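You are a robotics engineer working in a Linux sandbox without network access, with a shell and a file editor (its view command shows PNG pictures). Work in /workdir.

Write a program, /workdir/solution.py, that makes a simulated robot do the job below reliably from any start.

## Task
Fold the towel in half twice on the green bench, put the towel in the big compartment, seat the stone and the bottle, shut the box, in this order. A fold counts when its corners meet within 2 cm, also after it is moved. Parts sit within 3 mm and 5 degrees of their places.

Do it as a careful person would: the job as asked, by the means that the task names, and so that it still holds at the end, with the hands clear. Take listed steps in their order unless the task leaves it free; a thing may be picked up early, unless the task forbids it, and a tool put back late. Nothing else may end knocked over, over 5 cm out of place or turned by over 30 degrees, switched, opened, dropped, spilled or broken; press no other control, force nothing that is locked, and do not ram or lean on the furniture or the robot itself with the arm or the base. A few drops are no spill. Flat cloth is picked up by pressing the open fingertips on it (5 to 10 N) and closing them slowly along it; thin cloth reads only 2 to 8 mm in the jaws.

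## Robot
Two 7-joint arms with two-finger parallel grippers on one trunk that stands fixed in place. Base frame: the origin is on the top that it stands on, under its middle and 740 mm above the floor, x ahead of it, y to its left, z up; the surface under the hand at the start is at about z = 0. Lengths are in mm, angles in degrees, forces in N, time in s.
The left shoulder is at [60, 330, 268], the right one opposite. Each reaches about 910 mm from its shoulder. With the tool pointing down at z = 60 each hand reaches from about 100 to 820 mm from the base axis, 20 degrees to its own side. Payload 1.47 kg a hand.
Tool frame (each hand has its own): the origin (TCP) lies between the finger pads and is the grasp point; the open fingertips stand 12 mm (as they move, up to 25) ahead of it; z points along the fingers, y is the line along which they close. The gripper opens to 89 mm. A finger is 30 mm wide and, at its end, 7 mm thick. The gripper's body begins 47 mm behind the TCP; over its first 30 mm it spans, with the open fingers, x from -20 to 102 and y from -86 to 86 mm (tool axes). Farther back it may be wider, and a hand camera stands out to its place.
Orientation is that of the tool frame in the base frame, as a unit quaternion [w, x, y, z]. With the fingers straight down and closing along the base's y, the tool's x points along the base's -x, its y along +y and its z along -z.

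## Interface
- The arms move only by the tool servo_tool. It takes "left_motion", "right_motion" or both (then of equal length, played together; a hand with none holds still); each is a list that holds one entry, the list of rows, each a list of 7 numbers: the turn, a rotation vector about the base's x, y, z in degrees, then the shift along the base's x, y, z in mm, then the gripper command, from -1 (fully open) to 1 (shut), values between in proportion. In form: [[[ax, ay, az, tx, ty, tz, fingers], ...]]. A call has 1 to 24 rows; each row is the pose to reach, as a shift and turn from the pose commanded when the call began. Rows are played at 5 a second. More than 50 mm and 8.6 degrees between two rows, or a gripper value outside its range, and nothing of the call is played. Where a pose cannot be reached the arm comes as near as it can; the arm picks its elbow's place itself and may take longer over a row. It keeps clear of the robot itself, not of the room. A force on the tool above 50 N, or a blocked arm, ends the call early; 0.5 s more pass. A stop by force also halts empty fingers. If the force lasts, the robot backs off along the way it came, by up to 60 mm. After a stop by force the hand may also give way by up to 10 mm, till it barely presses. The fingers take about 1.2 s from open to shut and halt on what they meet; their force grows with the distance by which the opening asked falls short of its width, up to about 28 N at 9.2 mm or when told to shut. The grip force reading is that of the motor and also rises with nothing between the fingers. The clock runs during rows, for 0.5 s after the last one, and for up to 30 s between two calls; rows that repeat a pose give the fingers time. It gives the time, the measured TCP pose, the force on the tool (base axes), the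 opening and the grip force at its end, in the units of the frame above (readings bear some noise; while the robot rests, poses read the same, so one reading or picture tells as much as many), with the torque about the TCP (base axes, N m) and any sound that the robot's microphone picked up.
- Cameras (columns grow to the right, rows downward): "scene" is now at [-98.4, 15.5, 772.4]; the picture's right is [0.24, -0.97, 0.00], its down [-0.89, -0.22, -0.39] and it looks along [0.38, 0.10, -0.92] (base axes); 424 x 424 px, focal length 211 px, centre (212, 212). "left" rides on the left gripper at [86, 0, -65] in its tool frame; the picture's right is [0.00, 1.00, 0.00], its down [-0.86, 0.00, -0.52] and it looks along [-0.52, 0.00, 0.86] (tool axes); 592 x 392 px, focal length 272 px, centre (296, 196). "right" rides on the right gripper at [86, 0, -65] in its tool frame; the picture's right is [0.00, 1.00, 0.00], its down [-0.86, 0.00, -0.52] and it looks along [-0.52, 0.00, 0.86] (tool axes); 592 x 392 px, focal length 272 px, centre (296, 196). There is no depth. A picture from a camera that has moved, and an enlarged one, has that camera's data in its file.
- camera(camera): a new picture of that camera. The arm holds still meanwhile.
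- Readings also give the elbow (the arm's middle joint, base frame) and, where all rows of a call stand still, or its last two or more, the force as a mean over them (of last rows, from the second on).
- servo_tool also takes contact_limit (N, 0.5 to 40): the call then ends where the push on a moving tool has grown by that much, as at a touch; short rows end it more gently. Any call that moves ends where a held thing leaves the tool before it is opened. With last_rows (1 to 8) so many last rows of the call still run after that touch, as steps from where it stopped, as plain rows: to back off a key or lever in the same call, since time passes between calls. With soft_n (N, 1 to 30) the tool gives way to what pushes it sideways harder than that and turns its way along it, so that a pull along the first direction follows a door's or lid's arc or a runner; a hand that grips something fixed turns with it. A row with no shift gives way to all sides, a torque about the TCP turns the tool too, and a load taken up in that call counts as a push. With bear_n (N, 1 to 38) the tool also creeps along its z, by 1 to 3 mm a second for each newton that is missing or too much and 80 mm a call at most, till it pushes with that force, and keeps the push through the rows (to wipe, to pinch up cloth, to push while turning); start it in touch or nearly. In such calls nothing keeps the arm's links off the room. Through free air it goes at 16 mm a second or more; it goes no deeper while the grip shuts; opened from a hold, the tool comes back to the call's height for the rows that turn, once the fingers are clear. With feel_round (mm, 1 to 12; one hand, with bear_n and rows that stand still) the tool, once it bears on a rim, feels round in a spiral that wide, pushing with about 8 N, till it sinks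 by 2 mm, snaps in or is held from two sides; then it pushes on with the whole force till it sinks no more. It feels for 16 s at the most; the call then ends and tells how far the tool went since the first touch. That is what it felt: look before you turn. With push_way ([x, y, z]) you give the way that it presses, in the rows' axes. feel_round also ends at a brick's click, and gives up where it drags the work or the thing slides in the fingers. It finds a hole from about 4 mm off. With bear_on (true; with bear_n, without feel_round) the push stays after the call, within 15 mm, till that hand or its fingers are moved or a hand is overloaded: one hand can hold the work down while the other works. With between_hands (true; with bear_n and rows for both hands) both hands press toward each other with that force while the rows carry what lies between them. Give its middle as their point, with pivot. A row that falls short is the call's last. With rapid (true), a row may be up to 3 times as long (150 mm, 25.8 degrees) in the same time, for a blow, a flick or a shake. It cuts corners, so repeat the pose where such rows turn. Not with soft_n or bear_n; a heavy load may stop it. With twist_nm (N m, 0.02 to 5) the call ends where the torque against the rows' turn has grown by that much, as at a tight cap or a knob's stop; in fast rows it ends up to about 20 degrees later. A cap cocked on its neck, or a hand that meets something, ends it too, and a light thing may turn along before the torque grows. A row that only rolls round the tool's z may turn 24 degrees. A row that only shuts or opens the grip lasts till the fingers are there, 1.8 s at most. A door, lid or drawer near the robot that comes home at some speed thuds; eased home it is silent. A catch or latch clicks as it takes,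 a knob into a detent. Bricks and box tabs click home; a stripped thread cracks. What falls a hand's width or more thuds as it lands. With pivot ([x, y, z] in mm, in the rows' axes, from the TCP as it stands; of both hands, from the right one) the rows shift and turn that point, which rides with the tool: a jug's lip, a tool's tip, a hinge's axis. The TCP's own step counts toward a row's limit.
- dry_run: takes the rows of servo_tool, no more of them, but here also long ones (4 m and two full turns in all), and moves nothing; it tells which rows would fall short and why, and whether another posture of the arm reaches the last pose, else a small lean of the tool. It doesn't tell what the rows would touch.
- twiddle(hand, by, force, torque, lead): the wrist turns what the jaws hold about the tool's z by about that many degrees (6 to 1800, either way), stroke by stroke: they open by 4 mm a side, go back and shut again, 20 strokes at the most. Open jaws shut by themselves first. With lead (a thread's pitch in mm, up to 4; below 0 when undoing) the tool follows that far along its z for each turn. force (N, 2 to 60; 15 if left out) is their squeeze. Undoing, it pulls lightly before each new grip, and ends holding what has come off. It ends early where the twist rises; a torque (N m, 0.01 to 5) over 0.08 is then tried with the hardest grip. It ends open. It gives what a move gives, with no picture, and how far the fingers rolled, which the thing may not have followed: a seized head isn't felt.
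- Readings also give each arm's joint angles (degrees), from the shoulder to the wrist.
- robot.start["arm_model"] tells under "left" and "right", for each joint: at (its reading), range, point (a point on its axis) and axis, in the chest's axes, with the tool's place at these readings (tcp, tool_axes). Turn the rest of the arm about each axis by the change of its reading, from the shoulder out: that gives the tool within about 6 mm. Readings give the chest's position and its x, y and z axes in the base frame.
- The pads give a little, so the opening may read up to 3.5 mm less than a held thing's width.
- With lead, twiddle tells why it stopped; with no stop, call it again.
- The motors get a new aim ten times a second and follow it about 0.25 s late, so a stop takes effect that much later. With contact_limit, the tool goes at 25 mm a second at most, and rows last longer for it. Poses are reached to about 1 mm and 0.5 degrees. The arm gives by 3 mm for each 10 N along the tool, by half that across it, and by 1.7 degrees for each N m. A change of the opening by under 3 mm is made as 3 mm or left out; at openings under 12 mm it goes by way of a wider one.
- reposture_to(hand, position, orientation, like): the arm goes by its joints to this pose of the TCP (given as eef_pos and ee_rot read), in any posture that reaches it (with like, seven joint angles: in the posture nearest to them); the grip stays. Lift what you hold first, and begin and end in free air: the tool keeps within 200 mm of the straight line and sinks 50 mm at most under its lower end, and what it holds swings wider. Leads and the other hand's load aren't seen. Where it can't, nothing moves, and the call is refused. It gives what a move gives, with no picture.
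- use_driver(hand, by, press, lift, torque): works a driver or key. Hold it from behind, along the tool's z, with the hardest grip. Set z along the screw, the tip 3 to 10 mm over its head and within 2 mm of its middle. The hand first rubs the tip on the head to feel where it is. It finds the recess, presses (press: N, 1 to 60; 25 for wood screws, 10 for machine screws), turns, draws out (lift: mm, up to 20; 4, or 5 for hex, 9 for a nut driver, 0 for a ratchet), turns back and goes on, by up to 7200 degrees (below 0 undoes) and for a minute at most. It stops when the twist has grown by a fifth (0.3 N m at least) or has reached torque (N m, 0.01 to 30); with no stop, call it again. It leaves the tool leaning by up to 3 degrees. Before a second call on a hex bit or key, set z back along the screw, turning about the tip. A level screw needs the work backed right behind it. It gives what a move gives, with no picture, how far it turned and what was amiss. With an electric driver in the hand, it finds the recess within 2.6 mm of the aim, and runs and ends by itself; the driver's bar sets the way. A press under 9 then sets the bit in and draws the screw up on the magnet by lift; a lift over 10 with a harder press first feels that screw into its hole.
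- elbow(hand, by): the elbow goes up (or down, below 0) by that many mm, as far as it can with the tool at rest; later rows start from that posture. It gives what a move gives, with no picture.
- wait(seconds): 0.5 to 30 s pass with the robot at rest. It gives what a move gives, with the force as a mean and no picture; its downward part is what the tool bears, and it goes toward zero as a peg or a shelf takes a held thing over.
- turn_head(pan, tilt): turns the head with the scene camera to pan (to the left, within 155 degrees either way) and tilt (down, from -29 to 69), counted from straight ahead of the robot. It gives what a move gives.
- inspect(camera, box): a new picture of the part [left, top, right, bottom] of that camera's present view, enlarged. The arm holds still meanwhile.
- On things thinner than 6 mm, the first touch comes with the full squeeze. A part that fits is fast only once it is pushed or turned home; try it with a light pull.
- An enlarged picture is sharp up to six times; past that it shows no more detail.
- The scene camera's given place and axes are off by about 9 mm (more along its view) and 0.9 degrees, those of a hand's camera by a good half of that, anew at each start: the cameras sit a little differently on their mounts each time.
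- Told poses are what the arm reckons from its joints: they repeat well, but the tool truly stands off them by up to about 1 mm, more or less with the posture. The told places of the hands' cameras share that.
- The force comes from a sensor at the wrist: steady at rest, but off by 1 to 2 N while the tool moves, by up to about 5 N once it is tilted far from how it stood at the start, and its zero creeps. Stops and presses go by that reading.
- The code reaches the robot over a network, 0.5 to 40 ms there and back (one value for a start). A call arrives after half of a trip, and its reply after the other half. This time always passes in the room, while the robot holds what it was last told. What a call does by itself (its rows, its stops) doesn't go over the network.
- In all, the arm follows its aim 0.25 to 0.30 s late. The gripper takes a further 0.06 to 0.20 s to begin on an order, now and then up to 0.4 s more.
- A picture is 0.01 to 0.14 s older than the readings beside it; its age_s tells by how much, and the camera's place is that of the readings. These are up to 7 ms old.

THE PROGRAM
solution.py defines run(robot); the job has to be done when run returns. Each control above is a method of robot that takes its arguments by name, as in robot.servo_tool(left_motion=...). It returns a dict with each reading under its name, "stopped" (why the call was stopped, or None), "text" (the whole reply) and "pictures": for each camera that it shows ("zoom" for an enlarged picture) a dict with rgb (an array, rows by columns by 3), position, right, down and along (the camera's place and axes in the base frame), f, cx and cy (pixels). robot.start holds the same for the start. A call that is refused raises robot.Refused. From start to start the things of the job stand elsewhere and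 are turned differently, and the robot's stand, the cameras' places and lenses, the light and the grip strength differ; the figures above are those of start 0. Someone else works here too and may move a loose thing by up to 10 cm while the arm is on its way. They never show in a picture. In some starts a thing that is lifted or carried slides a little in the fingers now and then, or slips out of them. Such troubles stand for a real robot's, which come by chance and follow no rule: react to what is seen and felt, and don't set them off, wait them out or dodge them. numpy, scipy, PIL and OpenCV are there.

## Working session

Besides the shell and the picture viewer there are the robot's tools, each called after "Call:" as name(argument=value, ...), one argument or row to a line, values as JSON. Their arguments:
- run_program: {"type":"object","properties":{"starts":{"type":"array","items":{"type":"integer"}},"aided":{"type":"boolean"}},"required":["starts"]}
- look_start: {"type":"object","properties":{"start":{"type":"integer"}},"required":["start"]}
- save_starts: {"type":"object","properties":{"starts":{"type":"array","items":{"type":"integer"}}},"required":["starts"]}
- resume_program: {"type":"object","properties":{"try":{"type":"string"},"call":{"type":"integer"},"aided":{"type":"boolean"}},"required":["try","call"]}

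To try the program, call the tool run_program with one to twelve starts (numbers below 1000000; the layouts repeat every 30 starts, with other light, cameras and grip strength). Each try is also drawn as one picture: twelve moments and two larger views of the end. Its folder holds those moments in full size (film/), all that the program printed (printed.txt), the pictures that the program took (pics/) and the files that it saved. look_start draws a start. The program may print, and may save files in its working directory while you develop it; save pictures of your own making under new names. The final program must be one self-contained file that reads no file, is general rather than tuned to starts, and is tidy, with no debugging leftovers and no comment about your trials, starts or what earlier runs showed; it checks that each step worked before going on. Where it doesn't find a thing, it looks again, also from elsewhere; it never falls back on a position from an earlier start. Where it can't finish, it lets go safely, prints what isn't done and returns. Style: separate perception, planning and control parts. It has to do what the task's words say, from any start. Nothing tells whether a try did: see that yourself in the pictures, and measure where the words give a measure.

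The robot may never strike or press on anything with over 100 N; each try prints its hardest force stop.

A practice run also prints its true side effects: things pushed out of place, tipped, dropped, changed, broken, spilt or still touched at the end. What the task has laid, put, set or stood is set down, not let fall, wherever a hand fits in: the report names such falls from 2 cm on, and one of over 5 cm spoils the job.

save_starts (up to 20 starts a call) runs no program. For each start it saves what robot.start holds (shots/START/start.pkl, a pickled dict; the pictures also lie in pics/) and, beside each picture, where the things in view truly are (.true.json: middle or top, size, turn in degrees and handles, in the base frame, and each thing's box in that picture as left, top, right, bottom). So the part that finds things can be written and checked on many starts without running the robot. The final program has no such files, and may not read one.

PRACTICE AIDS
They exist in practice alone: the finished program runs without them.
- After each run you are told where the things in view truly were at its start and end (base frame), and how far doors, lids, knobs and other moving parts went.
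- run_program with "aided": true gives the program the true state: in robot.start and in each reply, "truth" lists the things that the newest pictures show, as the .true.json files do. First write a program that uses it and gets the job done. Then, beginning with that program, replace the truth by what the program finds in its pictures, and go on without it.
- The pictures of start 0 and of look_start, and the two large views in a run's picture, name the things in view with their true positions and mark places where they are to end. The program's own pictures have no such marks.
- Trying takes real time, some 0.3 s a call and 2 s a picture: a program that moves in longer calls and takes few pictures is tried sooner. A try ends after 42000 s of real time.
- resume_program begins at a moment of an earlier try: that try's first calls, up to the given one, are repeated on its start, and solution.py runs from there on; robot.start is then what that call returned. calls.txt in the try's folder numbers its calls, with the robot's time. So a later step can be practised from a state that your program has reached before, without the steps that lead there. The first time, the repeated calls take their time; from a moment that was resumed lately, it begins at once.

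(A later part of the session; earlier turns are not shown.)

```bash
cd /workdir/dev; python3 - <<'E'
from ed import *
sub('g_strokes','''            return (self.length, 400.0), (self.length - 215.0, 115.0), (0.0, 7.0)''','''            return (self.length, 400.0), (0.6 * self.length, 220.0), (0.21 * self.length, 40.0), (0.0, 7.0)''')
sub('g_strokes','''Stroke("spread", (0.0,), HALF_SIDE, 325.0)''','''Stroke("spread", (0.0,), 130.0, 500.0)''')
sub('g_strokes','''        return placed(station, *self.sheet.centre + (self.length / 4 * (self.kind == "flip"), 0.0))[:2]''','''        return placed(station, *self.sheet.centre + ({"flip": self.length / 4, "spread": -80.0}.get(self.kind, 0.0), 0.0))[:2]''')
sub('g_strokes','''pinching_holds(placed(frames, self.length - 30, 0.0, 180.0))''','''pinching_holds(placed(frames, TOWEL_SIDE + 20, 0.0, 180.0))''')
E
cat > e94.py <<'E'
PEEK = False
def run(robot):
    import os
    n = int(os.getcwd().split('start')[-1].split('/')[0]); L = 570.0 if n in (0, 5, 11, 14, 21) else 500.0
    object.__setattr__(SPREAD, 'length', L)
    place = Workplace(robot); packer = Packer(place); place.survey(); f = Folder(place, packer); out = []
    while time.time() - _S['t0'] < 1150:
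        try:
            holds = f.find_holds(); K = KK()
            pin = min((h for h in holds if h.stroke.kind == 'pinch'), key=lambda h: h.cost, default=None)
            cost = pin.cost if pin else 199
            tip = placed(pin.bites[0], -PINCH_ROOM) if pin else np.zeros(3)
            far = Rect(f.station[:2], f.station[2], (0, 0)).inward(K)[:, 0].max() if f.station is not None else 0
            out.append(f"{cost:.0f}{'*' if norm(K[:, :2] - tip[:2]).min() < 12 else ''}/{far:.0f}")
            if cost < 105: holds = plucking_holds(place.towel); f.spreads_made = 0; out.append('P')
            else: holds = [h for h in holds if h.stroke is SPREAD]
            f.make(holds)
        except Trouble: out.append('!')
    print(L, *out)
E
cd ..; python3 dev/build.py; sh dev/b.sh dev/cloth.py dev/e94.py; python3 dev/chk.py; grep -n "getcwd" dev/e*.py | head -3 | cut -c1-160
```

```text
dev/e76.py:2:START = int(os.getcwd().split('start')[-1].split('/')[0]); LIMIT = 1500; OVER = 32.
dev/e94.py:4:    n = int(os.getcwd().split('start')[-1].split('/')[0]); L = 570.0 if n in (0, 5, 11, 14, 21) else 500.0
```

Call:
run_program(
  starts=[0,1,5,7,11,13,14,19,21,24],
  aided=true,
)

```text
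start 0: the program ran to its end; ended at 688 s after 373 calls; force stops 0; side effects: none; picture: runs/221_start0/film.png
truly, at the start (base frame, mm): towel middle [200.0, 112.0, 16.0], its own corners [[180.0, 106.0, 1.0], [164.0, 37.0, 12.0], [151.0, 84.0, 24.0], [236.0, 231.0, 1.0]], 26% lying open; green bench top [274.0, 112.0, 0.0], turned -90.0 degrees; big compartment top [255.0, -162.0, 6.0], turned -37.0 degrees; cleaning kit box middle [273.0, -138.0, 31.0], turned -37.0 degrees; oilstone middle [38.0, 120.0, 13.0], turned 157.0 degrees; dropper bottle middle [71.0, 542.0, 23.0], turned 163.0 degrees; kit box lid middle [284.0, 424.0, 20.0], turned -29.0 degrees
truly, at the end (base frame, mm): towel middle [502.0, 189.0, 12.0], its own corners [[476.0, 281.0, 1.0], [460.0, 32.0, 5.0], [477.0, 256.0, 10.0], [580.0, 267.0, 20.0]], 31% lying open; green bench top [274.0, 112.0, 0.0], turned -90.0 degrees; big compartment top [255.0, -162.0, 6.0], turned -37.0 degrees; cleaning kit box middle [273.0, -138.0, 31.0], turned -37.0 degrees; oilstone middle [160.0, 606.0, 13.0], turned -69.0 degrees; dropper bottle middle [71.0, 542.0, 23.0], turned 163.0 degrees; kit box lid middle [475.0, 590.0, 20.0], turned 91.0 degrees
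570.0 3*/0 P 0*/358 P 3*/264 P 159/165 160*/200 165/202 144*/291 160/211

start 1: the program ran to its end; ended at 694 s after 389 calls; force stops 0; side effects: none; picture: runs/221_start1/film.png
truly, at the start (base frame, mm): towel middle [238.0, -217.0, 16.0], its own corners [[220.0, -220.0, 1.0], [170.0, -253.0, 15.0], [188.0, -258.0, 22.0], [314.0, -128.0, 1.0]], 28% lying open; green bench top [283.0, -219.0, 0.0], turned -91.0 degrees; cleaning kit box middle [173.0, -586.0, 31.0], turned -38.0 degrees; oilstone middle [55.0, -127.0, 13.0], turned 38.0 degrees; kit box lid middle [391.0, 21.0, 20.0], turned 170.0 degrees
truly, at the end (base frame, mm): towel middle [332.0, 72.0, 18.0], its own corners [[331.0, 164.0, 14.0], [282.0, 32.0, 12.0], [455.0, 30.0, 21.0], [400.0, 94.0, 1.0]], 20% lying open; green bench top [283.0, -219.0, 0.0], turned -91.0 degrees; big compartment top [154.0, -611.0, 6.0], turned -38.0 degrees; cleaning kit box middle [173.0, -586.0, 31.0], turned -38.0 degrees; oilstone middle [55.0, -127.0, 13.0], turned 38.0 degrees; dropper bottle middle [93.0, -24.0, 23.0], turned -137.0 degrees; kit box lid middle [477.0, -593.0, 20.0], turned 5.0 degrees
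500.0 4*/0 P 6*/247 P 1*/267 P 3*/236 P 10*/192 P 59*/165 P 22*/255 P 154/190 147/74 153*/84

start 5: the program ran to its end; ended at 820 s after 452 calls; force stops 0; side effects: none; picture: runs/221_start5/film.png
truly, at the start (base frame, mm): towel middle [252.0, 42.0, 18.0], its own corners [[270.0, 50.0, 1.0], [282.0, 113.0, 26.0], [289.0, 98.0, 42.0], [212.0, -70.0, 1.0]], 26% lying open; green bench top [150.0, 38.0, 0.0], turned 96.0 degrees; big compartment top [295.0, 355.0, 6.0], turned -2.0 degrees; cleaning kit box middle [296.0, 386.0, 31.0], turned -2.0 degrees; oilstone middle [411.0, -6.0, 13.0], turned 30.0 degrees; dropper bottle middle [412.0, -352.0, 23.0], turned 126.0 degrees; kit box lid middle [335.0, -181.0, 20.0], turned 96.0 degrees
truly, at the end (base frame, mm): towel middle [151.0, 10.0, 11.0], its own corners [[74.0, -60.0, 11.0], [212.0, 18.0, 23.0], [278.0, -72.0, 1.0], [124.0, -136.0, 2.0]], 38% lying open; green bench top [150.0, 38.0, 0.0], turned 96.0 degrees; big compartment top [295.0, 355.0, 6.0], turned -2.0 degrees; cleaning kit box middle [296.0, 386.0, 31.0], turned -2.0 degrees; kit box lid middle [-52.0, 493.0, 20.0], turned -83.0 degrees
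570.0 2*/0 P 110*/226 55*/344 P 30*/337 P 26*/237 P 95*/187 P 0*/229 P

start 7: the program ran to its end; ended at 746 s after 431 calls; force stops 0; side effects: none; picture: runs/221_start7/film.png
truly, at the start (base frame, mm): towel middle [245.0, 151.0, 14.0], its own corners [[224.0, 144.0, 1.0], [199.0, 108.0, 24.0], [198.0, 90.0, 19.0], [312.0, 257.0, 1.0]], 29% lying open; green bench top [304.0, 104.0, 0.0], turned -94.0 degrees; big compartment top [284.0, -271.0, 6.0], turned -39.0 degrees; cleaning kit box middle [303.0, -247.0, 31.0], turned -39.0 degrees; oilstone middle [70.0, 151.0, 13.0], turned 37.0 degrees; kit box lid middle [407.0, 464.0, 20.0], turned -141.0 degrees
truly, at the end (base frame, mm): towel middle [285.0, 67.0, 9.0], its own corners [[435.0, 101.0, 11.0], [287.0, 251.0, 14.0], [232.0, 66.0, 1.0], [203.0, -64.0, 1.0]], 51% lying open; green bench top [304.0, 104.0, 0.0], turned -94.0 degrees; big compartment top [284.0, -271.0, 6.0], turned -39.0 degrees; cleaning kit box middle [303.0, -247.0, 31.0], turned -39.0 degrees; kit box lid middle [492.0, 511.0, 20.0], turned 69.0 degrees; red plug middle [64.0, -849.0, 7.0], turned -4.0 degrees
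500.0 2*/0 P 92*/229 P 1*/300 P ! 0*/299 P ! 6*/0 P 1*/272 P 128*/201 160/236 111*/290 147/290 142/286

start 11: the program ran to its end; ended at 782 s after 414 calls; force stops 0; side effects: none; picture: runs/221_start11/film.png
truly, at the start (base frame, mm): towel middle [198.0, -188.0, 17.0], its own corners [[172.0, -194.0, 1.0], [156.0, -264.0, 21.0], [151.0, -234.0, 22.0], [273.0, -93.0, 1.0]], 25% lying open; green bench top [269.0, -220.0, 0.0], turned -92.0 degrees; cleaning kit box middle [259.0, -557.0, 31.0], turned 26.0 degrees; oilstone middle [17.0, -143.0, 13.0], turned -98.0 degrees; dropper bottle middle [27.0, 167.0, 23.0], turned 43.0 degrees; kit box lid middle [225.0, 62.0, 20.0], turned 89.0 degrees
truly, at the end (base frame, mm): towel middle [316.0, -88.0, 8.0], its own corners [[172.0, 68.0, 11.0], [372.0, -83.0, 4.0], [425.0, -267.0, 7.0], [348.0, -21.0, 1.0]], 48% lying open; green bench top [269.0, -220.0, 0.0], turned -92.0 degrees; big compartment top [273.0, -584.0, 6.0], turned 26.0 degrees; cleaning kit box middle [259.0, -557.0, 31.0], turned 26.0 degrees; oilstone middle [17.0, -143.0, 13.0], turned -98.0 degrees; dropper bottle middle [27.0, 167.0, 23.0], turned 43.0 degrees; kit box lid middle [447.0, -441.0, 20.0], turned -151.0 degrees
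570.0 6*/0 P 0*/353 P 167*/300 97*/311 P 133*/339 116*/225 131*/338 156*/290 137*/322

start 13: the program ran to its end; ended at 665 s after 387 calls; force stops 0; side effects: none; picture: runs/221_start13/film.png
truly, at the start (base frame, mm): towel middle [204.0, -130.0, 17.0], its own corners [[186.0, -134.0, 1.0], [167.0, -165.0, 19.0], [150.0, -185.0, 16.0], [255.0, -27.0, 1.0]], 26% lying open; green bench top [280.0, -114.0, 0.0], turned -89.0 degrees; big compartment top [269.0, -403.0, 6.0], turned -25.0 degrees; cleaning kit box middle [282.0, -375.0, 31.0], turned -25.0 degrees; oilstone middle [319.0, 101.0, 13.0], turned -16.0 degrees; dropper bottle middle [62.0, 117.0, 23.0], turned 156.0 degrees; kit box lid middle [274.0, 273.0, 20.0], turned -79.0 degrees
truly, at the end (base frame, mm): towel middle [221.0, -78.0, 8.0], its own corners [[359.0, -121.0, 1.0], [95.0, -172.0, 1.0], [149.0, -103.0, 5.0], [361.0, -31.0, 2.0]], 51% lying open; green bench top [280.0, -114.0, 0.0], turned -89.0 degrees; big compartment top [269.0, -403.0, 6.0], turned -25.0 degrees; cleaning kit box middle [282.0, -375.0, 31.0], turned -25.0 degrees; dropper bottle middle [62.0, 117.0, 23.0], turned 156.0 degrees; kit box lid middle [274.0, 273.0, 20.0], turned -79.0 degrees
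500.0 5*/0 P 1*/272 P 1*/227 P 44*/198 P 11*/201 P 0*/306 P ! 53*/0 P 174/245 157/280 113*/295

start 14: the program ran to its end; ended at 808 s after 461 calls; force stops 0; side effects: none; picture: runs/221_start14/film.png
truly, at the start (base frame, mm): towel middle [204.0, -149.0, 18.0], its own corners [[186.0, -159.0, 1.0], [185.0, -228.0, 18.0], [191.0, -217.0, 14.0], [250.0, -73.0, 1.0]], 24% lying open; green bench top [298.0, -143.0, 0.0], turned -89.0 degrees; big compartment top [345.0, -383.0, 6.0], turned 142.0 degrees; cleaning kit box middle [326.0, -407.0, 31.0], turned 142.0 degrees; oilstone middle [75.0, -78.0, 13.0], turned 0.0 degrees; dropper bottle middle [310.0, 62.0, 23.0], turned 34.0 degrees; kit box lid middle [362.0, 231.0, 20.0], turned 87.0 degrees
truly, at the end (base frame, mm): towel middle [373.0, -53.0, 9.0], its own corners [[328.0, 135.0, 11.0], [391.0, -66.0, 1.0], [474.0, -169.0, 1.0], [345.0, -2.0, 1.0]], 36% lying open; green bench top [298.0, -143.0, 0.0], turned -89.0 degrees; big compartment top [345.0, -383.0, 6.0], turned 142.0 degrees; cleaning kit box middle [326.0, -407.0, 31.0], turned 142.0 degrees; oilstone middle [97.0, -606.0, 13.0], turned -180.0 degrees; dropper bottle middle [549.0, -430.0, 23.0], turned 78.0 degrees; kit box lid middle [465.0, 280.0, 20.0], turned 41.0 degrees
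570.0 164/0 6*/276 P 139/203 2*/284 P ! 120*/284 39*/295 P 8*/289 P 15*/302 P 121*/162

start 19: the program ran to its end; ended at 835 s after 467 calls; force stops 0; side effects: none; picture: runs/221_start19/film.png
truly, at the start (base frame, mm): towel middle [291.0, -171.0, 14.0], its own corners [[273.0, -173.0, 1.0], [237.0, -217.0, 13.0], [243.0, -240.0, 10.0], [372.0, -79.0, 1.0]], 30% lying open; green bench top [314.0, -164.0, 0.0], turned -87.0 degrees; cleaning kit box middle [255.0, -574.0, 31.0], turned -89.0 degrees; oilstone middle [37.0, 219.0, 13.0], turned 171.0 degrees; dropper bottle middle [377.0, -21.0, 23.0], turned -50.0 degrees; kit box lid middle [258.0, 199.0, 20.0], turned 176.0 degrees
truly, at the end (base frame, mm): towel middle [255.0, -31.0, 10.0], its own corners [[248.0, 172.0, 1.0], [248.0, -31.0, 1.0], [358.0, -153.0, 1.0], [271.0, -21.0, 4.0]], 30% lying open; green bench top [314.0, -164.0, 0.0], turned -87.0 degrees; big compartment top [224.0, -575.0, 6.0], turned -89.0 degrees; cleaning kit box middle [255.0, -574.0, 31.0], turned -89.0 degrees; oilstone middle [37.0, 219.0, 13.0], turned 171.0 degrees; dropper bottle middle [65.0, -658.0, 23.0], turned 148.0 degrees; kit box lid middle [541.0, -563.0, 20.0], turned -169.0 degrees
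500.0 3*/0 P 0*/376 P 0*/258 P 153/302 21*/307 P 13*/222 P 11*/225 P 130*/298 62*/359 P 149*/310

start 21: the program ran to its end; ended at 836 s after 469 calls; force stops 0; side effects: none; picture: runs/221_start21/film.png
truly, at the start (base frame, mm): towel middle [224.0, 101.0, 19.0], its own corners [[246.0, 104.0, 1.0], [271.0, 158.0, 16.0], [269.0, 149.0, 18.0], [174.0, -2.0, 1.0]], 25% lying open; cleaning kit box middle [292.0, 386.0, 31.0], turned -150.0 degrees; oilstone middle [339.0, -21.0, 13.0], turned -87.0 degrees; dropper bottle middle [484.0, 124.0, 23.0], turned -15.0 degrees; kit box lid middle [314.0, -240.0, 20.0], turned 92.0 degrees
truly, at the end (base frame, mm): towel middle [385.0, -195.0, 17.0], its own corners [[394.0, -281.0, 32.0], [370.0, -185.0, 11.0], [320.0, -163.0, 1.0], [338.0, -284.0, 1.0]], 18% lying open; green bench top [177.0, 130.0, 0.0], turned 88.0 degrees; cleaning kit box middle [292.0, 386.0, 31.0], turned -150.0 degrees; oilstone middle [297.0, 617.0, 13.0], turned 7.0 degrees; dropper bottle middle [401.0, 579.0, 23.0], turned -144.0 degrees; kit box lid middle [21.0, 592.0, 20.0], turned 92.0 degrees
570.0 54*/0 P 9*/331 P 170*/188 166/317 37*/360 P 4*/214 P 127*/254 82*/164 P 175*/177

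start 24: the program ran to its end; ended at 757 s after 428 calls; force stops 0; side effects: none; picture: runs/221_start24/film.png
truly, at the start (base frame, mm): towel middle [278.0, 194.0, 16.0], its own corners [[304.0, 187.0, 1.0], [350.0, 227.0, 14.0], [340.0, 217.0, 15.0], [173.0, 157.0, 1.0]], 28% lying open; green bench top [180.0, 173.0, 0.0], turned 83.0 degrees; big compartment top [311.0, 517.0, 6.0], turned 76.0 degrees; cleaning kit box middle [280.0, 525.0, 31.0], turned 76.0 degrees; oilstone middle [394.0, 19.0, 13.0], turned 101.0 degrees; dropper bottle middle [341.0, -384.0, 23.0], turned -58.0 degrees; kit box lid middle [213.0, -147.0, 20.0], turned 94.0 degrees
truly, at the end (base frame, mm): towel middle [278.0, 12.0, 9.0], its own corners [[221.0, -181.0, 13.0], [265.0, 16.0, 5.0], [236.0, 191.0, 3.0], [285.0, -11.0, 9.0]], 37% lying open; green bench top [180.0, 173.0, 0.0], turned 83.0 degrees; cleaning kit box middle [280.0, 525.0, 31.0], turned 76.0 degrees; oilstone middle [462.0, 452.0, 13.0], turned 56.0 degrees; dropper bottle middle [482.0, 625.0, 23.0], turned 172.0 degrees; kit box lid middle [15.0, 627.0, 20.0], turned 169.0 degrees
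500.0 160/0 0*/356 P 169*/271 0*/293 P 33*/239 P 9*/289 P 11*/242 P 5*/258 P 159*/249 166*/391
```

```bash
cd /workdir/dev; cat > t67.py <<'E'
from st import *
import re
rows=[]
for D in sorted(sum((glob.glob(f'/workdir/runs/{r}_start*') for r in sys.argv[1:]),[])):
    L=open(D+'/log.txt').read().split('\n'); P=open(D+'/printed.txt').read().strip().split('\n')[-1].split()
    res=[p for p in P[1:] if '/' in p]; S=sorted(int(os.path.basename(f)[1:-4]) for f in glob.glob(D+'/s*.pkl'))
    if len(res)!=len(S): print('skip',D,len(res),len(S)); continue
    for a,b,r0,r in zip(S,S[1:],res,res[1:]):
        seg=[l for l in L if l[:1]=='[' and a<=int(l[1:].split()[0])<b]
        co=[l for l in seg if 'COURSE spread' in l]
        if not co or any('TROUBLE' in l for l in seg[seg.index(co[0]):]): continue
        m=re.search(r'\) ([-\d.]+) \[\[(.*?)\]\] \[(.*?)\]',co[0]); bite=np.array([float(v) for v in m[2].split(',')])
        room,things,d,t=state(f'{os.path.basename(D)}/s{a:03d}.pkl'); K=np.array(t.views[2].truth['towel']['own_corners'],float)
        rows.append((float(m[1])<100,round(norm(K[:,:2]-bite[:2]).min()),round(t.depth_inside(bite)),round(float(t.relief.at(bite[None,:2])[0])),P[0],r0,r))
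for r in sorted(rows):
    if r[0]: print(*r[1:],end=' | ')
E
python3 t67.py 221
```

```text
17 28 13 500.0 3*/236 10*/192 | 19 29 12 570.0 97*/311 133*/339 | 20 30 2 570.0 3*/264 159/165 | 23 32 6 500.0 13*/222 11*/225 | 25 29 8 570.0 55*/344 30*/337 | 29 28 17 500.0 44*/198 11*/201 | 30 31 21 500.0 0*/258 153/302 | 31 29 13 570.0 8*/289 15*/302 | 32 29 17 500.0 1*/227 44*/198 | 32 39 15 570.0 9*/331 170*/188 | 33 29 8 570.0 39*/295 8*/289 | 35 35 20 500.0 11*/201 0*/306 | 37 26 1 570.0 6*/0 0*/353 | 38 43 14 500.0 53*/0 174/245 | 40 47 15 570.0 4*/214 127*/254 | 41 31 1 500.0 0*/376 0*/258 | 42 38 29 500.0 6*/247 1*/267 | 42 44 3 570.0 0*/358 3*/264 | 43 37 5 500.0 11*/225 130*/298 | 43 55 1 500.0 92*/229 1*/300 | 44 27 3 500.0 33*/239 9*/289 | 45 27 19 500.0 11*/242 5*/258 | 46 27 2 500.0 1*/272 128*/201 | 47 29 41 500.0 5*/0 1*/272 | 47 31 1 500.0 3*/0 0*/376 | 50 30 1 500.0 4*/0 6*/247 | 51 35 27 570.0 30*/337 26*/237 | 53 26 45 570.0 2*/0 110*/226 | 53 28 26 500.0 10*/192 59*/165 | 56 30 16 570.0 54*/0 9*/331 | 61 28 25 500.0 0*/356 169*/271 | 62 32 31 570.0 6*/276 139/203 | 62 42 4 500.0 22*/255 154/190 | 63 33 1 570.0 3*/0 0*/358 | 65 26 16 500.0 1*/267 3*/236 | 65 29 19 500.0 9*/289 11*/242 | 69 29 10 500.0 21*/307 13*/222 | 70 30 6 570.0 0*/353 167*/300 | 70 31 5 500.0 2*/0 92*/229 | 74 32 22 500.0 5*/258 159*/249 | 74 43 2 500.0 62*/359 149*/310 | 77 26 13 500.0 1*/272 1*/227 | 77 34 3 500.0 6*/0 1*/272 | 86 31 5 500.0 0*/293 33*/239 | 88 31 43 570.0 82*/164 175*/177 | 90 29 17 500.0 59*/165 22*/255 | 93 28 18 570.0 37*/360 4*/214 | 100 34 23 570.0 95*/187 0*/229 | 111 32 11 570.0 26*/237 95*/187 | 132 30 9 570.0 15*/302 121*/162 | 
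```

```bash
cd /workdir/dev; sed -e 's/L = 570.0 if n in (0, 5, 11, 14, 21) else 500.0/L = 450.0 if n in (3, 9, 14, 0, 18) else 500.0/' -e "s/if cost < 105: holds = plucking_holds(place.towel); f.spreads_made = 0; out.append('P')/if True: holds = plucking_holds(place.towel)/" e94.py > e95.py; cd ..; sh dev/b.sh dev/cloth.py dev/e95.py; python3 dev/chk.py; tail -12 solution.py | cut -c1-150
```

```text
        try:
            holds = f.find_holds(); K = KK()
            pin = min((h for h in holds if h.stroke.kind == 'pinch'), key=lambda h: h.cost, default=None)
            cost = pin.cost if pin else 199
            tip = placed(pin.bites[0], -PINCH_ROOM) if pin else np.zeros(3)
            far = Rect(f.station[:2], f.station[2], (0, 0)).inward(K)[:, 0].max() if f.station is not None else 0
            out.append(f"{cost:.0f}{'*' if norm(K[:, :2] - tip[:2]).min() < 12 else ''}/{far:.0f}")
            if True: holds = plucking_holds(place.towel)
            else: holds = [h for h in holds if h.stroke is SPREAD]
            f.make(holds)
        except Trouble: out.append('!')
    print(L, *out)
```

Call:
run_program(
  starts=[0,3,7,9,11,14,16,18,22,24],
  aided=true,
)

```text
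start 0: the program ran to its end; ended at 587 s after 338 calls; force stops 0; side effects: none; picture: runs/222_start0/film.png
truly, at the start (base frame, mm): towel middle [200.0, 112.0, 16.0], its own corners [[180.0, 106.0, 1.0], [164.0, 37.0, 12.0], [151.0, 84.0, 24.0], [236.0, 231.0, 1.0]], 26% lying open; green bench top [274.0, 112.0, 0.0], turned -90.0 degrees; big compartment top [255.0, -162.0, 6.0], turned -37.0 degrees; cleaning kit box middle [273.0, -138.0, 31.0], turned -37.0 degrees; oilstone middle [38.0, 120.0, 13.0], turned 157.0 degrees; dropper bottle middle [71.0, 542.0, 23.0], turned 163.0 degrees; kit box lid middle [284.0, 424.0, 20.0], turned -29.0 degrees
truly, at the end (base frame, mm): towel middle [384.0, 265.0, 14.0], its own corners [[468.0, 287.0, 7.0], [256.0, 198.0, 5.0], [500.0, 232.0, 22.0], [406.0, 208.0, 1.0]], 25% lying open; green bench top [274.0, 112.0, 0.0], turned -90.0 degrees; big compartment top [255.0, -162.0, 6.0], turned -37.0 degrees; cleaning kit box middle [273.0, -138.0, 31.0], turned -37.0 degrees; kit box lid middle [441.0, 551.0, 20.0], turned 76.0 degrees
450.0 3*/0 20*/332 52*/230 168/225 136*/241 145*/182 154*/104 112*/226

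start 3: the program ran to its end; ended at 600 s after 359 calls; force stops 0; side effects: none; picture: runs/222_start3/film.png
truly, at the start (base frame, mm): towel middle [317.0, -187.0, 16.0], its own corners [[339.0, -185.0, 1.0], [356.0, -121.0, 7.0], [337.0, -122.0, 7.0], [261.0, -284.0, 1.0]], 29% lying open; green bench top [196.0, -212.0, 0.0], turned 95.0 degrees; big compartment top [252.0, 51.0, 6.0], turned -15.0 degrees; cleaning kit box middle [260.0, 81.0, 31.0], turned -15.0 degrees; oilstone middle [355.0, -324.0, 13.0], turned -89.0 degrees; dropper bottle middle [453.0, -502.0, 23.0], turned -139.0 degrees; kit box lid middle [170.0, -620.0, 20.0], turned -135.0 degrees
truly, at the end (base frame, mm): towel middle [410.0, -177.0, 11.0], its own corners [[393.0, -230.0, 18.0], [345.0, -191.0, 35.0], [327.0, -191.0, 24.0], [354.0, -273.0, 1.0]], 31% lying open; green bench top [196.0, -212.0, 0.0], turned 95.0 degrees; big compartment top [252.0, 51.0, 6.0], turned -15.0 degrees; cleaning kit box middle [260.0, 81.0, 31.0], turned -15.0 degrees; oilstone middle [-40.0, -537.0, 13.0], turned -44.0 degrees; dropper bottle middle [3.0, -673.0, 23.0], turned -49.0 degrees; kit box lid middle [170.0, -620.0, 20.0], turned -135.0 degrees
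450.0 11*/0 91/244 35*/241 14*/176 62*/198 49*/203 61*/255 1*/286 11*/191

start 7: the program ran to its end; ended at 784 s after 470 calls; force stops 0; side effects: none; picture: runs/222_start7/film.png
truly, at the start (base frame, mm): towel middle [245.0, 151.0, 14.0], its own corners [[224.0, 144.0, 1.0], [199.0, 108.0, 24.0], [198.0, 90.0, 19.0], [312.0, 257.0, 1.0]], 29% lying open; green bench top [304.0, 104.0, 0.0], turned -94.0 degrees; big compartment top [284.0, -271.0, 6.0], turned -39.0 degrees; cleaning kit box middle [303.0, -247.0, 31.0], turned -39.0 degrees; oilstone middle [70.0, 151.0, 13.0], turned 37.0 degrees; kit box lid middle [407.0, 464.0, 20.0], turned -141.0 degrees
truly, at the end (base frame, mm): towel middle [265.0, 118.0, 12.0], its own corners [[167.0, -39.0, 1.0], [186.0, 69.0, 16.0], [240.0, 252.0, 1.0], [219.0, 113.0, 26.0]], 33% lying open; green bench top [304.0, 104.0, 0.0], turned -94.0 degrees; big compartment top [284.0, -271.0, 6.0], turned -39.0 degrees; cleaning kit box middle [303.0, -247.0, 31.0], turned -39.0 degrees; oilstone middle [570.0, 273.0, 13.0], turned 4.0 degrees; dropper bottle middle [163.0, 443.0, 23.0], turned 67.0 degrees; kit box lid middle [407.0, 464.0, 20.0], turned -141.0 degrees
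500.0 5*/0 47*/309 1*/302 ! 1*/302 ! 4*/307 ! 1*/310 ! 1*/310 85*/252 136/257 ! 139*/0 157/188 115/259

start 9: the program ran to its end; ended at 654 s after 389 calls; force stops 0; side effects: none; picture: runs/222_start9/film.png
truly, at the start (base frame, mm): towel middle [295.0, -204.0, 19.0], its own corners [[319.0, -198.0, 1.0], [331.0, -134.0, 28.0], [317.0, -149.0, 35.0], [276.0, -322.0, 1.0]], 28% lying open; green bench top [158.0, -168.0, 0.0], turned 96.0 degrees; big compartment top [235.0, 107.0, 6.0], turned -118.0 degrees; cleaning kit box middle [263.0, 93.0, 31.0], turned -118.0 degrees; oilstone middle [426.0, -408.0, 13.0], turned 169.0 degrees; dropper bottle middle [289.0, -273.0, 23.0], turned 132.0 degrees; kit box lid middle [243.0, -575.0, 20.0], turned 97.0 degrees
truly, at the end (base frame, mm): towel middle [356.0, -230.0, 11.0], its own corners [[442.0, -275.0, 24.0], [356.0, -364.0, 5.0], [403.0, -329.0, 23.0], [371.0, -225.0, 2.0]], 34% lying open; green bench top [158.0, -168.0, 0.0], turned 96.0 degrees; big compartment top [235.0, 107.0, 6.0], turned -118.0 degrees; cleaning kit box middle [263.0, 93.0, 31.0], turned -118.0 degrees; oilstone middle [455.0, -669.0, 13.0], turned -146.0 degrees; dropper bottle middle [273.0, -249.0, 23.0], turned 158.0 degrees; kit box lid middle [96.0, -633.0, 20.0], turned 98.0 degrees
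450.0 177/0 ! 99*/0 42*/290 72*/303 ! 56*/308 0*/290 153*/292 139*/247 3*/232 170/236

start 11: the program ran to its end; ended at 692 s after 398 calls; force stops 0; side effects: none; picture: runs/222_start11/film.png
truly, at the start (base frame, mm): towel middle [198.0, -188.0, 17.0], its own corners [[172.0, -194.0, 1.0], [156.0, -264.0, 21.0], [151.0, -234.0, 22.0], [273.0, -93.0, 1.0]], 25% lying open; green bench top [269.0, -220.0, 0.0], turned -92.0 degrees; cleaning kit box middle [259.0, -557.0, 31.0], turned 26.0 degrees; oilstone middle [17.0, -143.0, 13.0], turned -98.0 degrees; dropper bottle middle [27.0, 167.0, 23.0], turned 43.0 degrees; kit box lid middle [225.0, 62.0, 20.0], turned 89.0 degrees
truly, at the end (base frame, mm): towel middle [351.0, 39.0, 11.0], its own corners [[227.0, -27.0, 4.0], [367.0, 69.0, 18.0], [364.0, -28.0, 3.0], [335.0, -96.0, 1.0]], 45% lying open; green bench top [269.0, -220.0, 0.0], turned -92.0 degrees; cleaning kit box middle [259.0, -557.0, 31.0], turned 26.0 degrees; oilstone middle [17.0, -143.0, 13.0], turned -98.0 degrees; dropper bottle middle [27.0, 167.0, 23.0], turned 43.0 degrees; kit box lid middle [502.0, -436.0, 20.0], turned -2.0 degrees
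500.0 6*/0 109*/301 137/193 ! 132*/184 ! 175/0 132/142 3*/273 108*/165 56/333 144*/276

start 14: the program ran to its end; ended at 677 s after 388 calls; force stops 0; side effects: none; picture: runs/222_start14/film.png
truly, at the start (base frame, mm): towel middle [204.0, -149.0, 18.0], its own corners [[186.0, -159.0, 1.0], [185.0, -228.0, 18.0], [191.0, -217.0, 14.0], [250.0, -73.0, 1.0]], 24% lying open; green bench top [298.0, -143.0, 0.0], turned -89.0 degrees; big compartment top [345.0, -383.0, 6.0], turned 142.0 degrees; cleaning kit box middle [326.0, -407.0, 31.0], turned 142.0 degrees; oilstone middle [75.0, -78.0, 13.0], turned 0.0 degrees; dropper bottle middle [310.0, 62.0, 23.0], turned 34.0 degrees; kit box lid middle [362.0, 231.0, 20.0], turned 87.0 degrees
truly, at the end (base frame, mm): towel middle [351.0, -102.0, 8.0], its own corners [[292.0, -87.0, 4.0], [224.0, -151.0, 3.0], [225.0, -75.0, 1.0], [461.0, 8.0, 18.0]], 41% lying open; green bench top [298.0, -143.0, 0.0], turned -89.0 degrees; big compartment top [345.0, -383.0, 6.0], turned 142.0 degrees; cleaning kit box middle [326.0, -407.0, 31.0], turned 142.0 degrees; oilstone middle [96.0, -606.0, 13.0], turned -180.0 degrees; dropper bottle middle [513.0, -429.0, 23.0], turned -106.0 degrees; kit box lid middle [362.0, 231.0, 20.0], turned 87.0 degrees
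450.0 165/0 ! 152/0 10*/307 129*/242 174/245 144/223 167*/283 155*/303 175/160

start 16: the program ran to its end; ended at 661 s after 381 calls; force stops 0; side effects: none; picture: runs/222_start16/film.png
truly, at the start (base frame, mm): towel middle [292.0, -169.0, 16.0], its own corners [[313.0, -167.0, 1.0], [352.0, -137.0, 18.0], [347.0, -132.0, 24.0], [219.0, -271.0, 1.0]], 28% lying open; green bench top [201.0, -202.0, 0.0], turned 94.0 degrees; big compartment top [217.0, 79.0, 6.0], turned -149.0 degrees; cleaning kit box middle [233.0, 52.0, 31.0], turned -149.0 degrees; oilstone middle [459.0, -191.0, 13.0], turned -173.0 degrees; dropper bottle middle [413.0, -310.0, 23.0], turned 96.0 degrees; kit box lid middle [342.0, -531.0, 20.0], turned -152.0 degrees
truly, at the end (base frame, mm): towel middle [376.0, -175.0, 12.0], its own corners [[329.0, -300.0, 12.0], [383.0, -283.0, 2.0], [361.0, -157.0, 5.0], [327.0, -210.0, 26.0]], 26% lying open; green bench top [201.0, -202.0, 0.0], turned 94.0 degrees; big compartment top [217.0, 79.0, 6.0], turned -149.0 degrees; cleaning kit box middle [233.0, 52.0, 31.0], turned -149.0 degrees; oilstone middle [419.0, 310.0, 13.0], turned 142.0 degrees; dropper bottle middle [359.0, 205.0, 23.0], turned 142.0 degrees; kit box lid middle [137.0, -643.0, 20.0], turned -76.0 degrees
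500.0 2*/0 120/297 138/279 70*/233 139/229 127*/242 172*/230 92*/210 147*/168

start 18: the program ran to its end; ended at 605 s after 327 calls; force stops 0; side effects: none; picture: runs/222_start18/film.png
truly, at the start (base frame, mm): towel middle [288.0, -200.0, 16.0], its own corners [[313.0, -198.0, 1.0], [343.0, -189.0, 24.0], [335.0, -154.0, 21.0], [227.0, -262.0, 1.0]], 25% lying open; green bench top [186.0, -147.0, 0.0], turned 95.0 degrees; big compartment top [186.0, 105.0, 6.0], turned -83.0 degrees; cleaning kit box middle [217.0, 109.0, 31.0], turned -83.0 degrees; oilstone middle [432.0, -174.0, 13.0], turned -177.0 degrees; dropper bottle middle [425.0, -412.0, 23.0], turned -4.0 degrees; kit box lid middle [289.0, -551.0, 20.0], turned -171.0 degrees
truly, at the end (base frame, mm): towel middle [313.0, -98.0, 12.0], its own corners [[182.0, -157.0, 6.0], [323.0, -135.0, 1.0], [281.0, 14.0, 2.0], [222.0, -88.0, 7.0]], 38% lying open; green bench top [186.0, -147.0, 0.0], turned 95.0 degrees; big compartment top [186.0, 105.0, 6.0], turned -83.0 degrees; cleaning kit box middle [217.0, 109.0, 31.0], turned -83.0 degrees; oilstone middle [474.0, -547.0, 13.0], turned 94.0 degrees; dropper bottle middle [425.0, -412.0, 23.0], turned -4.0 degrees; kit box lid middle [289.0, -551.0, 20.0], turned -171.0 degrees
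450.0 157/0 19*/197 52*/261 149/265 0*/219 169/330 143/248 175*/298

start 22: the program ran to its end; ended at 666 s after 403 calls; force stops 0; side effects: none; picture: runs/222_start22/film.png
truly, at the start (base frame, mm): towel middle [278.0, -277.0, 19.0], its own corners [[294.0, -270.0, 1.0], [310.0, -207.0, 19.0], [319.0, -240.0, 30.0], [246.0, -376.0, 1.0]], 22% lying open; green bench top [158.0, -229.0, 0.0], turned 88.0 degrees; big compartment top [240.0, 37.0, 6.0], turned -51.0 degrees; cleaning kit box middle [264.0, 57.0, 31.0], turned -51.0 degrees; oilstone middle [415.0, -192.0, 13.0], turned 100.0 degrees; dropper bottle middle [451.0, -282.0, 23.0], turned -4.0 degrees; kit box lid middle [254.0, -577.0, 20.0], turned 39.0 degrees
truly, at the end (base frame, mm): towel middle [440.0, -177.0, 19.0], its own corners [[473.0, -150.0, 30.0], [377.0, -169.0, 2.0], [422.0, -307.0, 1.0], [433.0, -206.0, 7.0]], 25% lying open; green bench top [158.0, -229.0, 0.0], turned 88.0 degrees; big compartment top [240.0, 37.0, 6.0], turned -51.0 degrees; cleaning kit box middle [264.0, 57.0, 31.0], turned -51.0 degrees; oilstone middle [384.0, -741.0, 13.0], turned 10.0 degrees; dropper bottle middle [414.0, 248.0, 23.0], turned -94.0 degrees; kit box lid middle [112.0, -656.0, 20.0], turned 99.0 degrees; blue plug middle [452.0, 723.0, 7.0], turned 178.0 degrees
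500.0 126*/0 79*/0 144/125 138*/307 110*/263 121*/258 156*/160 75*/182 45*/335 ! 67*/335 !

start 24: the program ran to its end; ended at 620 s after 355 calls; force stops 0; side effects: none; picture: runs/222_start24/film.png
truly, at the start (base frame, mm): towel middle [278.0, 194.0, 16.0], its own corners [[304.0, 187.0, 1.0], [350.0, 227.0, 14.0], [340.0, 217.0, 15.0], [173.0, 157.0, 1.0]], 28% lying open; green bench top [180.0, 173.0, 0.0], turned 83.0 degrees; big compartment top [311.0, 517.0, 6.0], turned 76.0 degrees; cleaning kit box middle [280.0, 525.0, 31.0], turned 76.0 degrees; oilstone middle [394.0, 19.0, 13.0], turned 101.0 degrees; dropper bottle middle [341.0, -384.0, 23.0], turned -58.0 degrees; kit box lid middle [213.0, -147.0, 20.0], turned 94.0 degrees
truly, at the end (base frame, mm): towel middle [260.0, -1.0, 8.0], its own corners [[250.0, 190.0, 1.0], [323.0, 83.0, 25.0], [310.0, -122.0, 21.0], [224.0, 3.0, 3.0]], 40% lying open; green bench top [180.0, 173.0, 0.0], turned 83.0 degrees; cleaning kit box middle [280.0, 525.0, 31.0], turned 76.0 degrees; oilstone middle [462.0, 462.0, 13.0], turned -124.0 degrees; dropper bottle middle [341.0, -384.0, 23.0], turned -58.0 degrees; kit box lid middle [12.0, 628.0, 20.0], turned -9.0 degrees
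500.0 152/0 46/226 73/175 118/184 126/209 163/211 130*/240 107*/232
```

```bash
cd /workdir && ls && wc -l src/*.py && cat dev/build.py && cat dev/b.sh && cat dev/chk.py && cat dev/e93.py
```

```text
dev
pics
runs
shots
solution.py
src
src_v1
src_v10
src_v11
src_v12
src_v13
src_v14
src_v15
src_v16
src_v17
src_v2
src_v3
src_v4
src_v5
src_v6
src_v7
src_v8
src_v9
start0
   262 src/a_head.py
   107 src/b_view.py
   335 src/c_edges.py
   203 src/d_towel.py
   142 src/e_arm.py
   126 src/f_route.py
   205 src/g_parts.py
   773 src/g_strokes.py
   442 src/h_control.py
   287 src/i_parts.py
   123 src/i_unfurl.py
   387 src/j_folder.py
    38 src/k_job.py
  3430 total
import glob,sys,re
src=''.join(open(f).read() for f in sorted(glob.glob('/workdir/src/[a-z]_*.py')))
open('/workdir/dev/lib.py','w').write(src)
if sys.argv[1:2]==['final']:
    src=''.join(l for l in src.splitlines(True) if not re.match(r'\s+(note|tw|peek|peek2|stash|hfelt|hedge|hslide)\(|\s+_S\[',l)); sys.argv.pop(1); open('/workdir/solution.py','w').write(src)
if len(sys.argv)>1:
    open('/workdir/solution.py','w').write(src+''.join('\n\n'+open(f).read() for f in sys.argv[1:]))
python3 dev/build.py dev/tail.py dev/hooks.py "$@"
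import ast,builtins,sys,symtable
src=open('/workdir/solution.py').read(); top=symtable.symtable(src,'s','exec')
defined={s.get_name() for s in top.get_symbols() if s.is_assigned() or s.is_imported() or s.is_namespace()}|set(dir(builtins))
used=set()
def walk(t):
    for s in t.get_symbols():
        if s.is_global() and s.is_referenced():
            used.add(s.get_name())
            if s.get_name() not in defined: print('undefined',s.get_name(),'in',t.get_name())
    for c in t.get_children(): walk(c)
walk(top)
if len(sys.argv)>1: print('unused',sorted(defined-used-set(dir(builtins))))
LIMIT = 2700
PEEK = False
import builtins
def print(*a, **k):
    if str(a[0]).startswith('Trying again'):
        if not isinstance(sys.exc_info()[1], Trouble): note(traceback.format_exc()); HIST.append('EXC')
    else: builtins.print(*a, **k)
```

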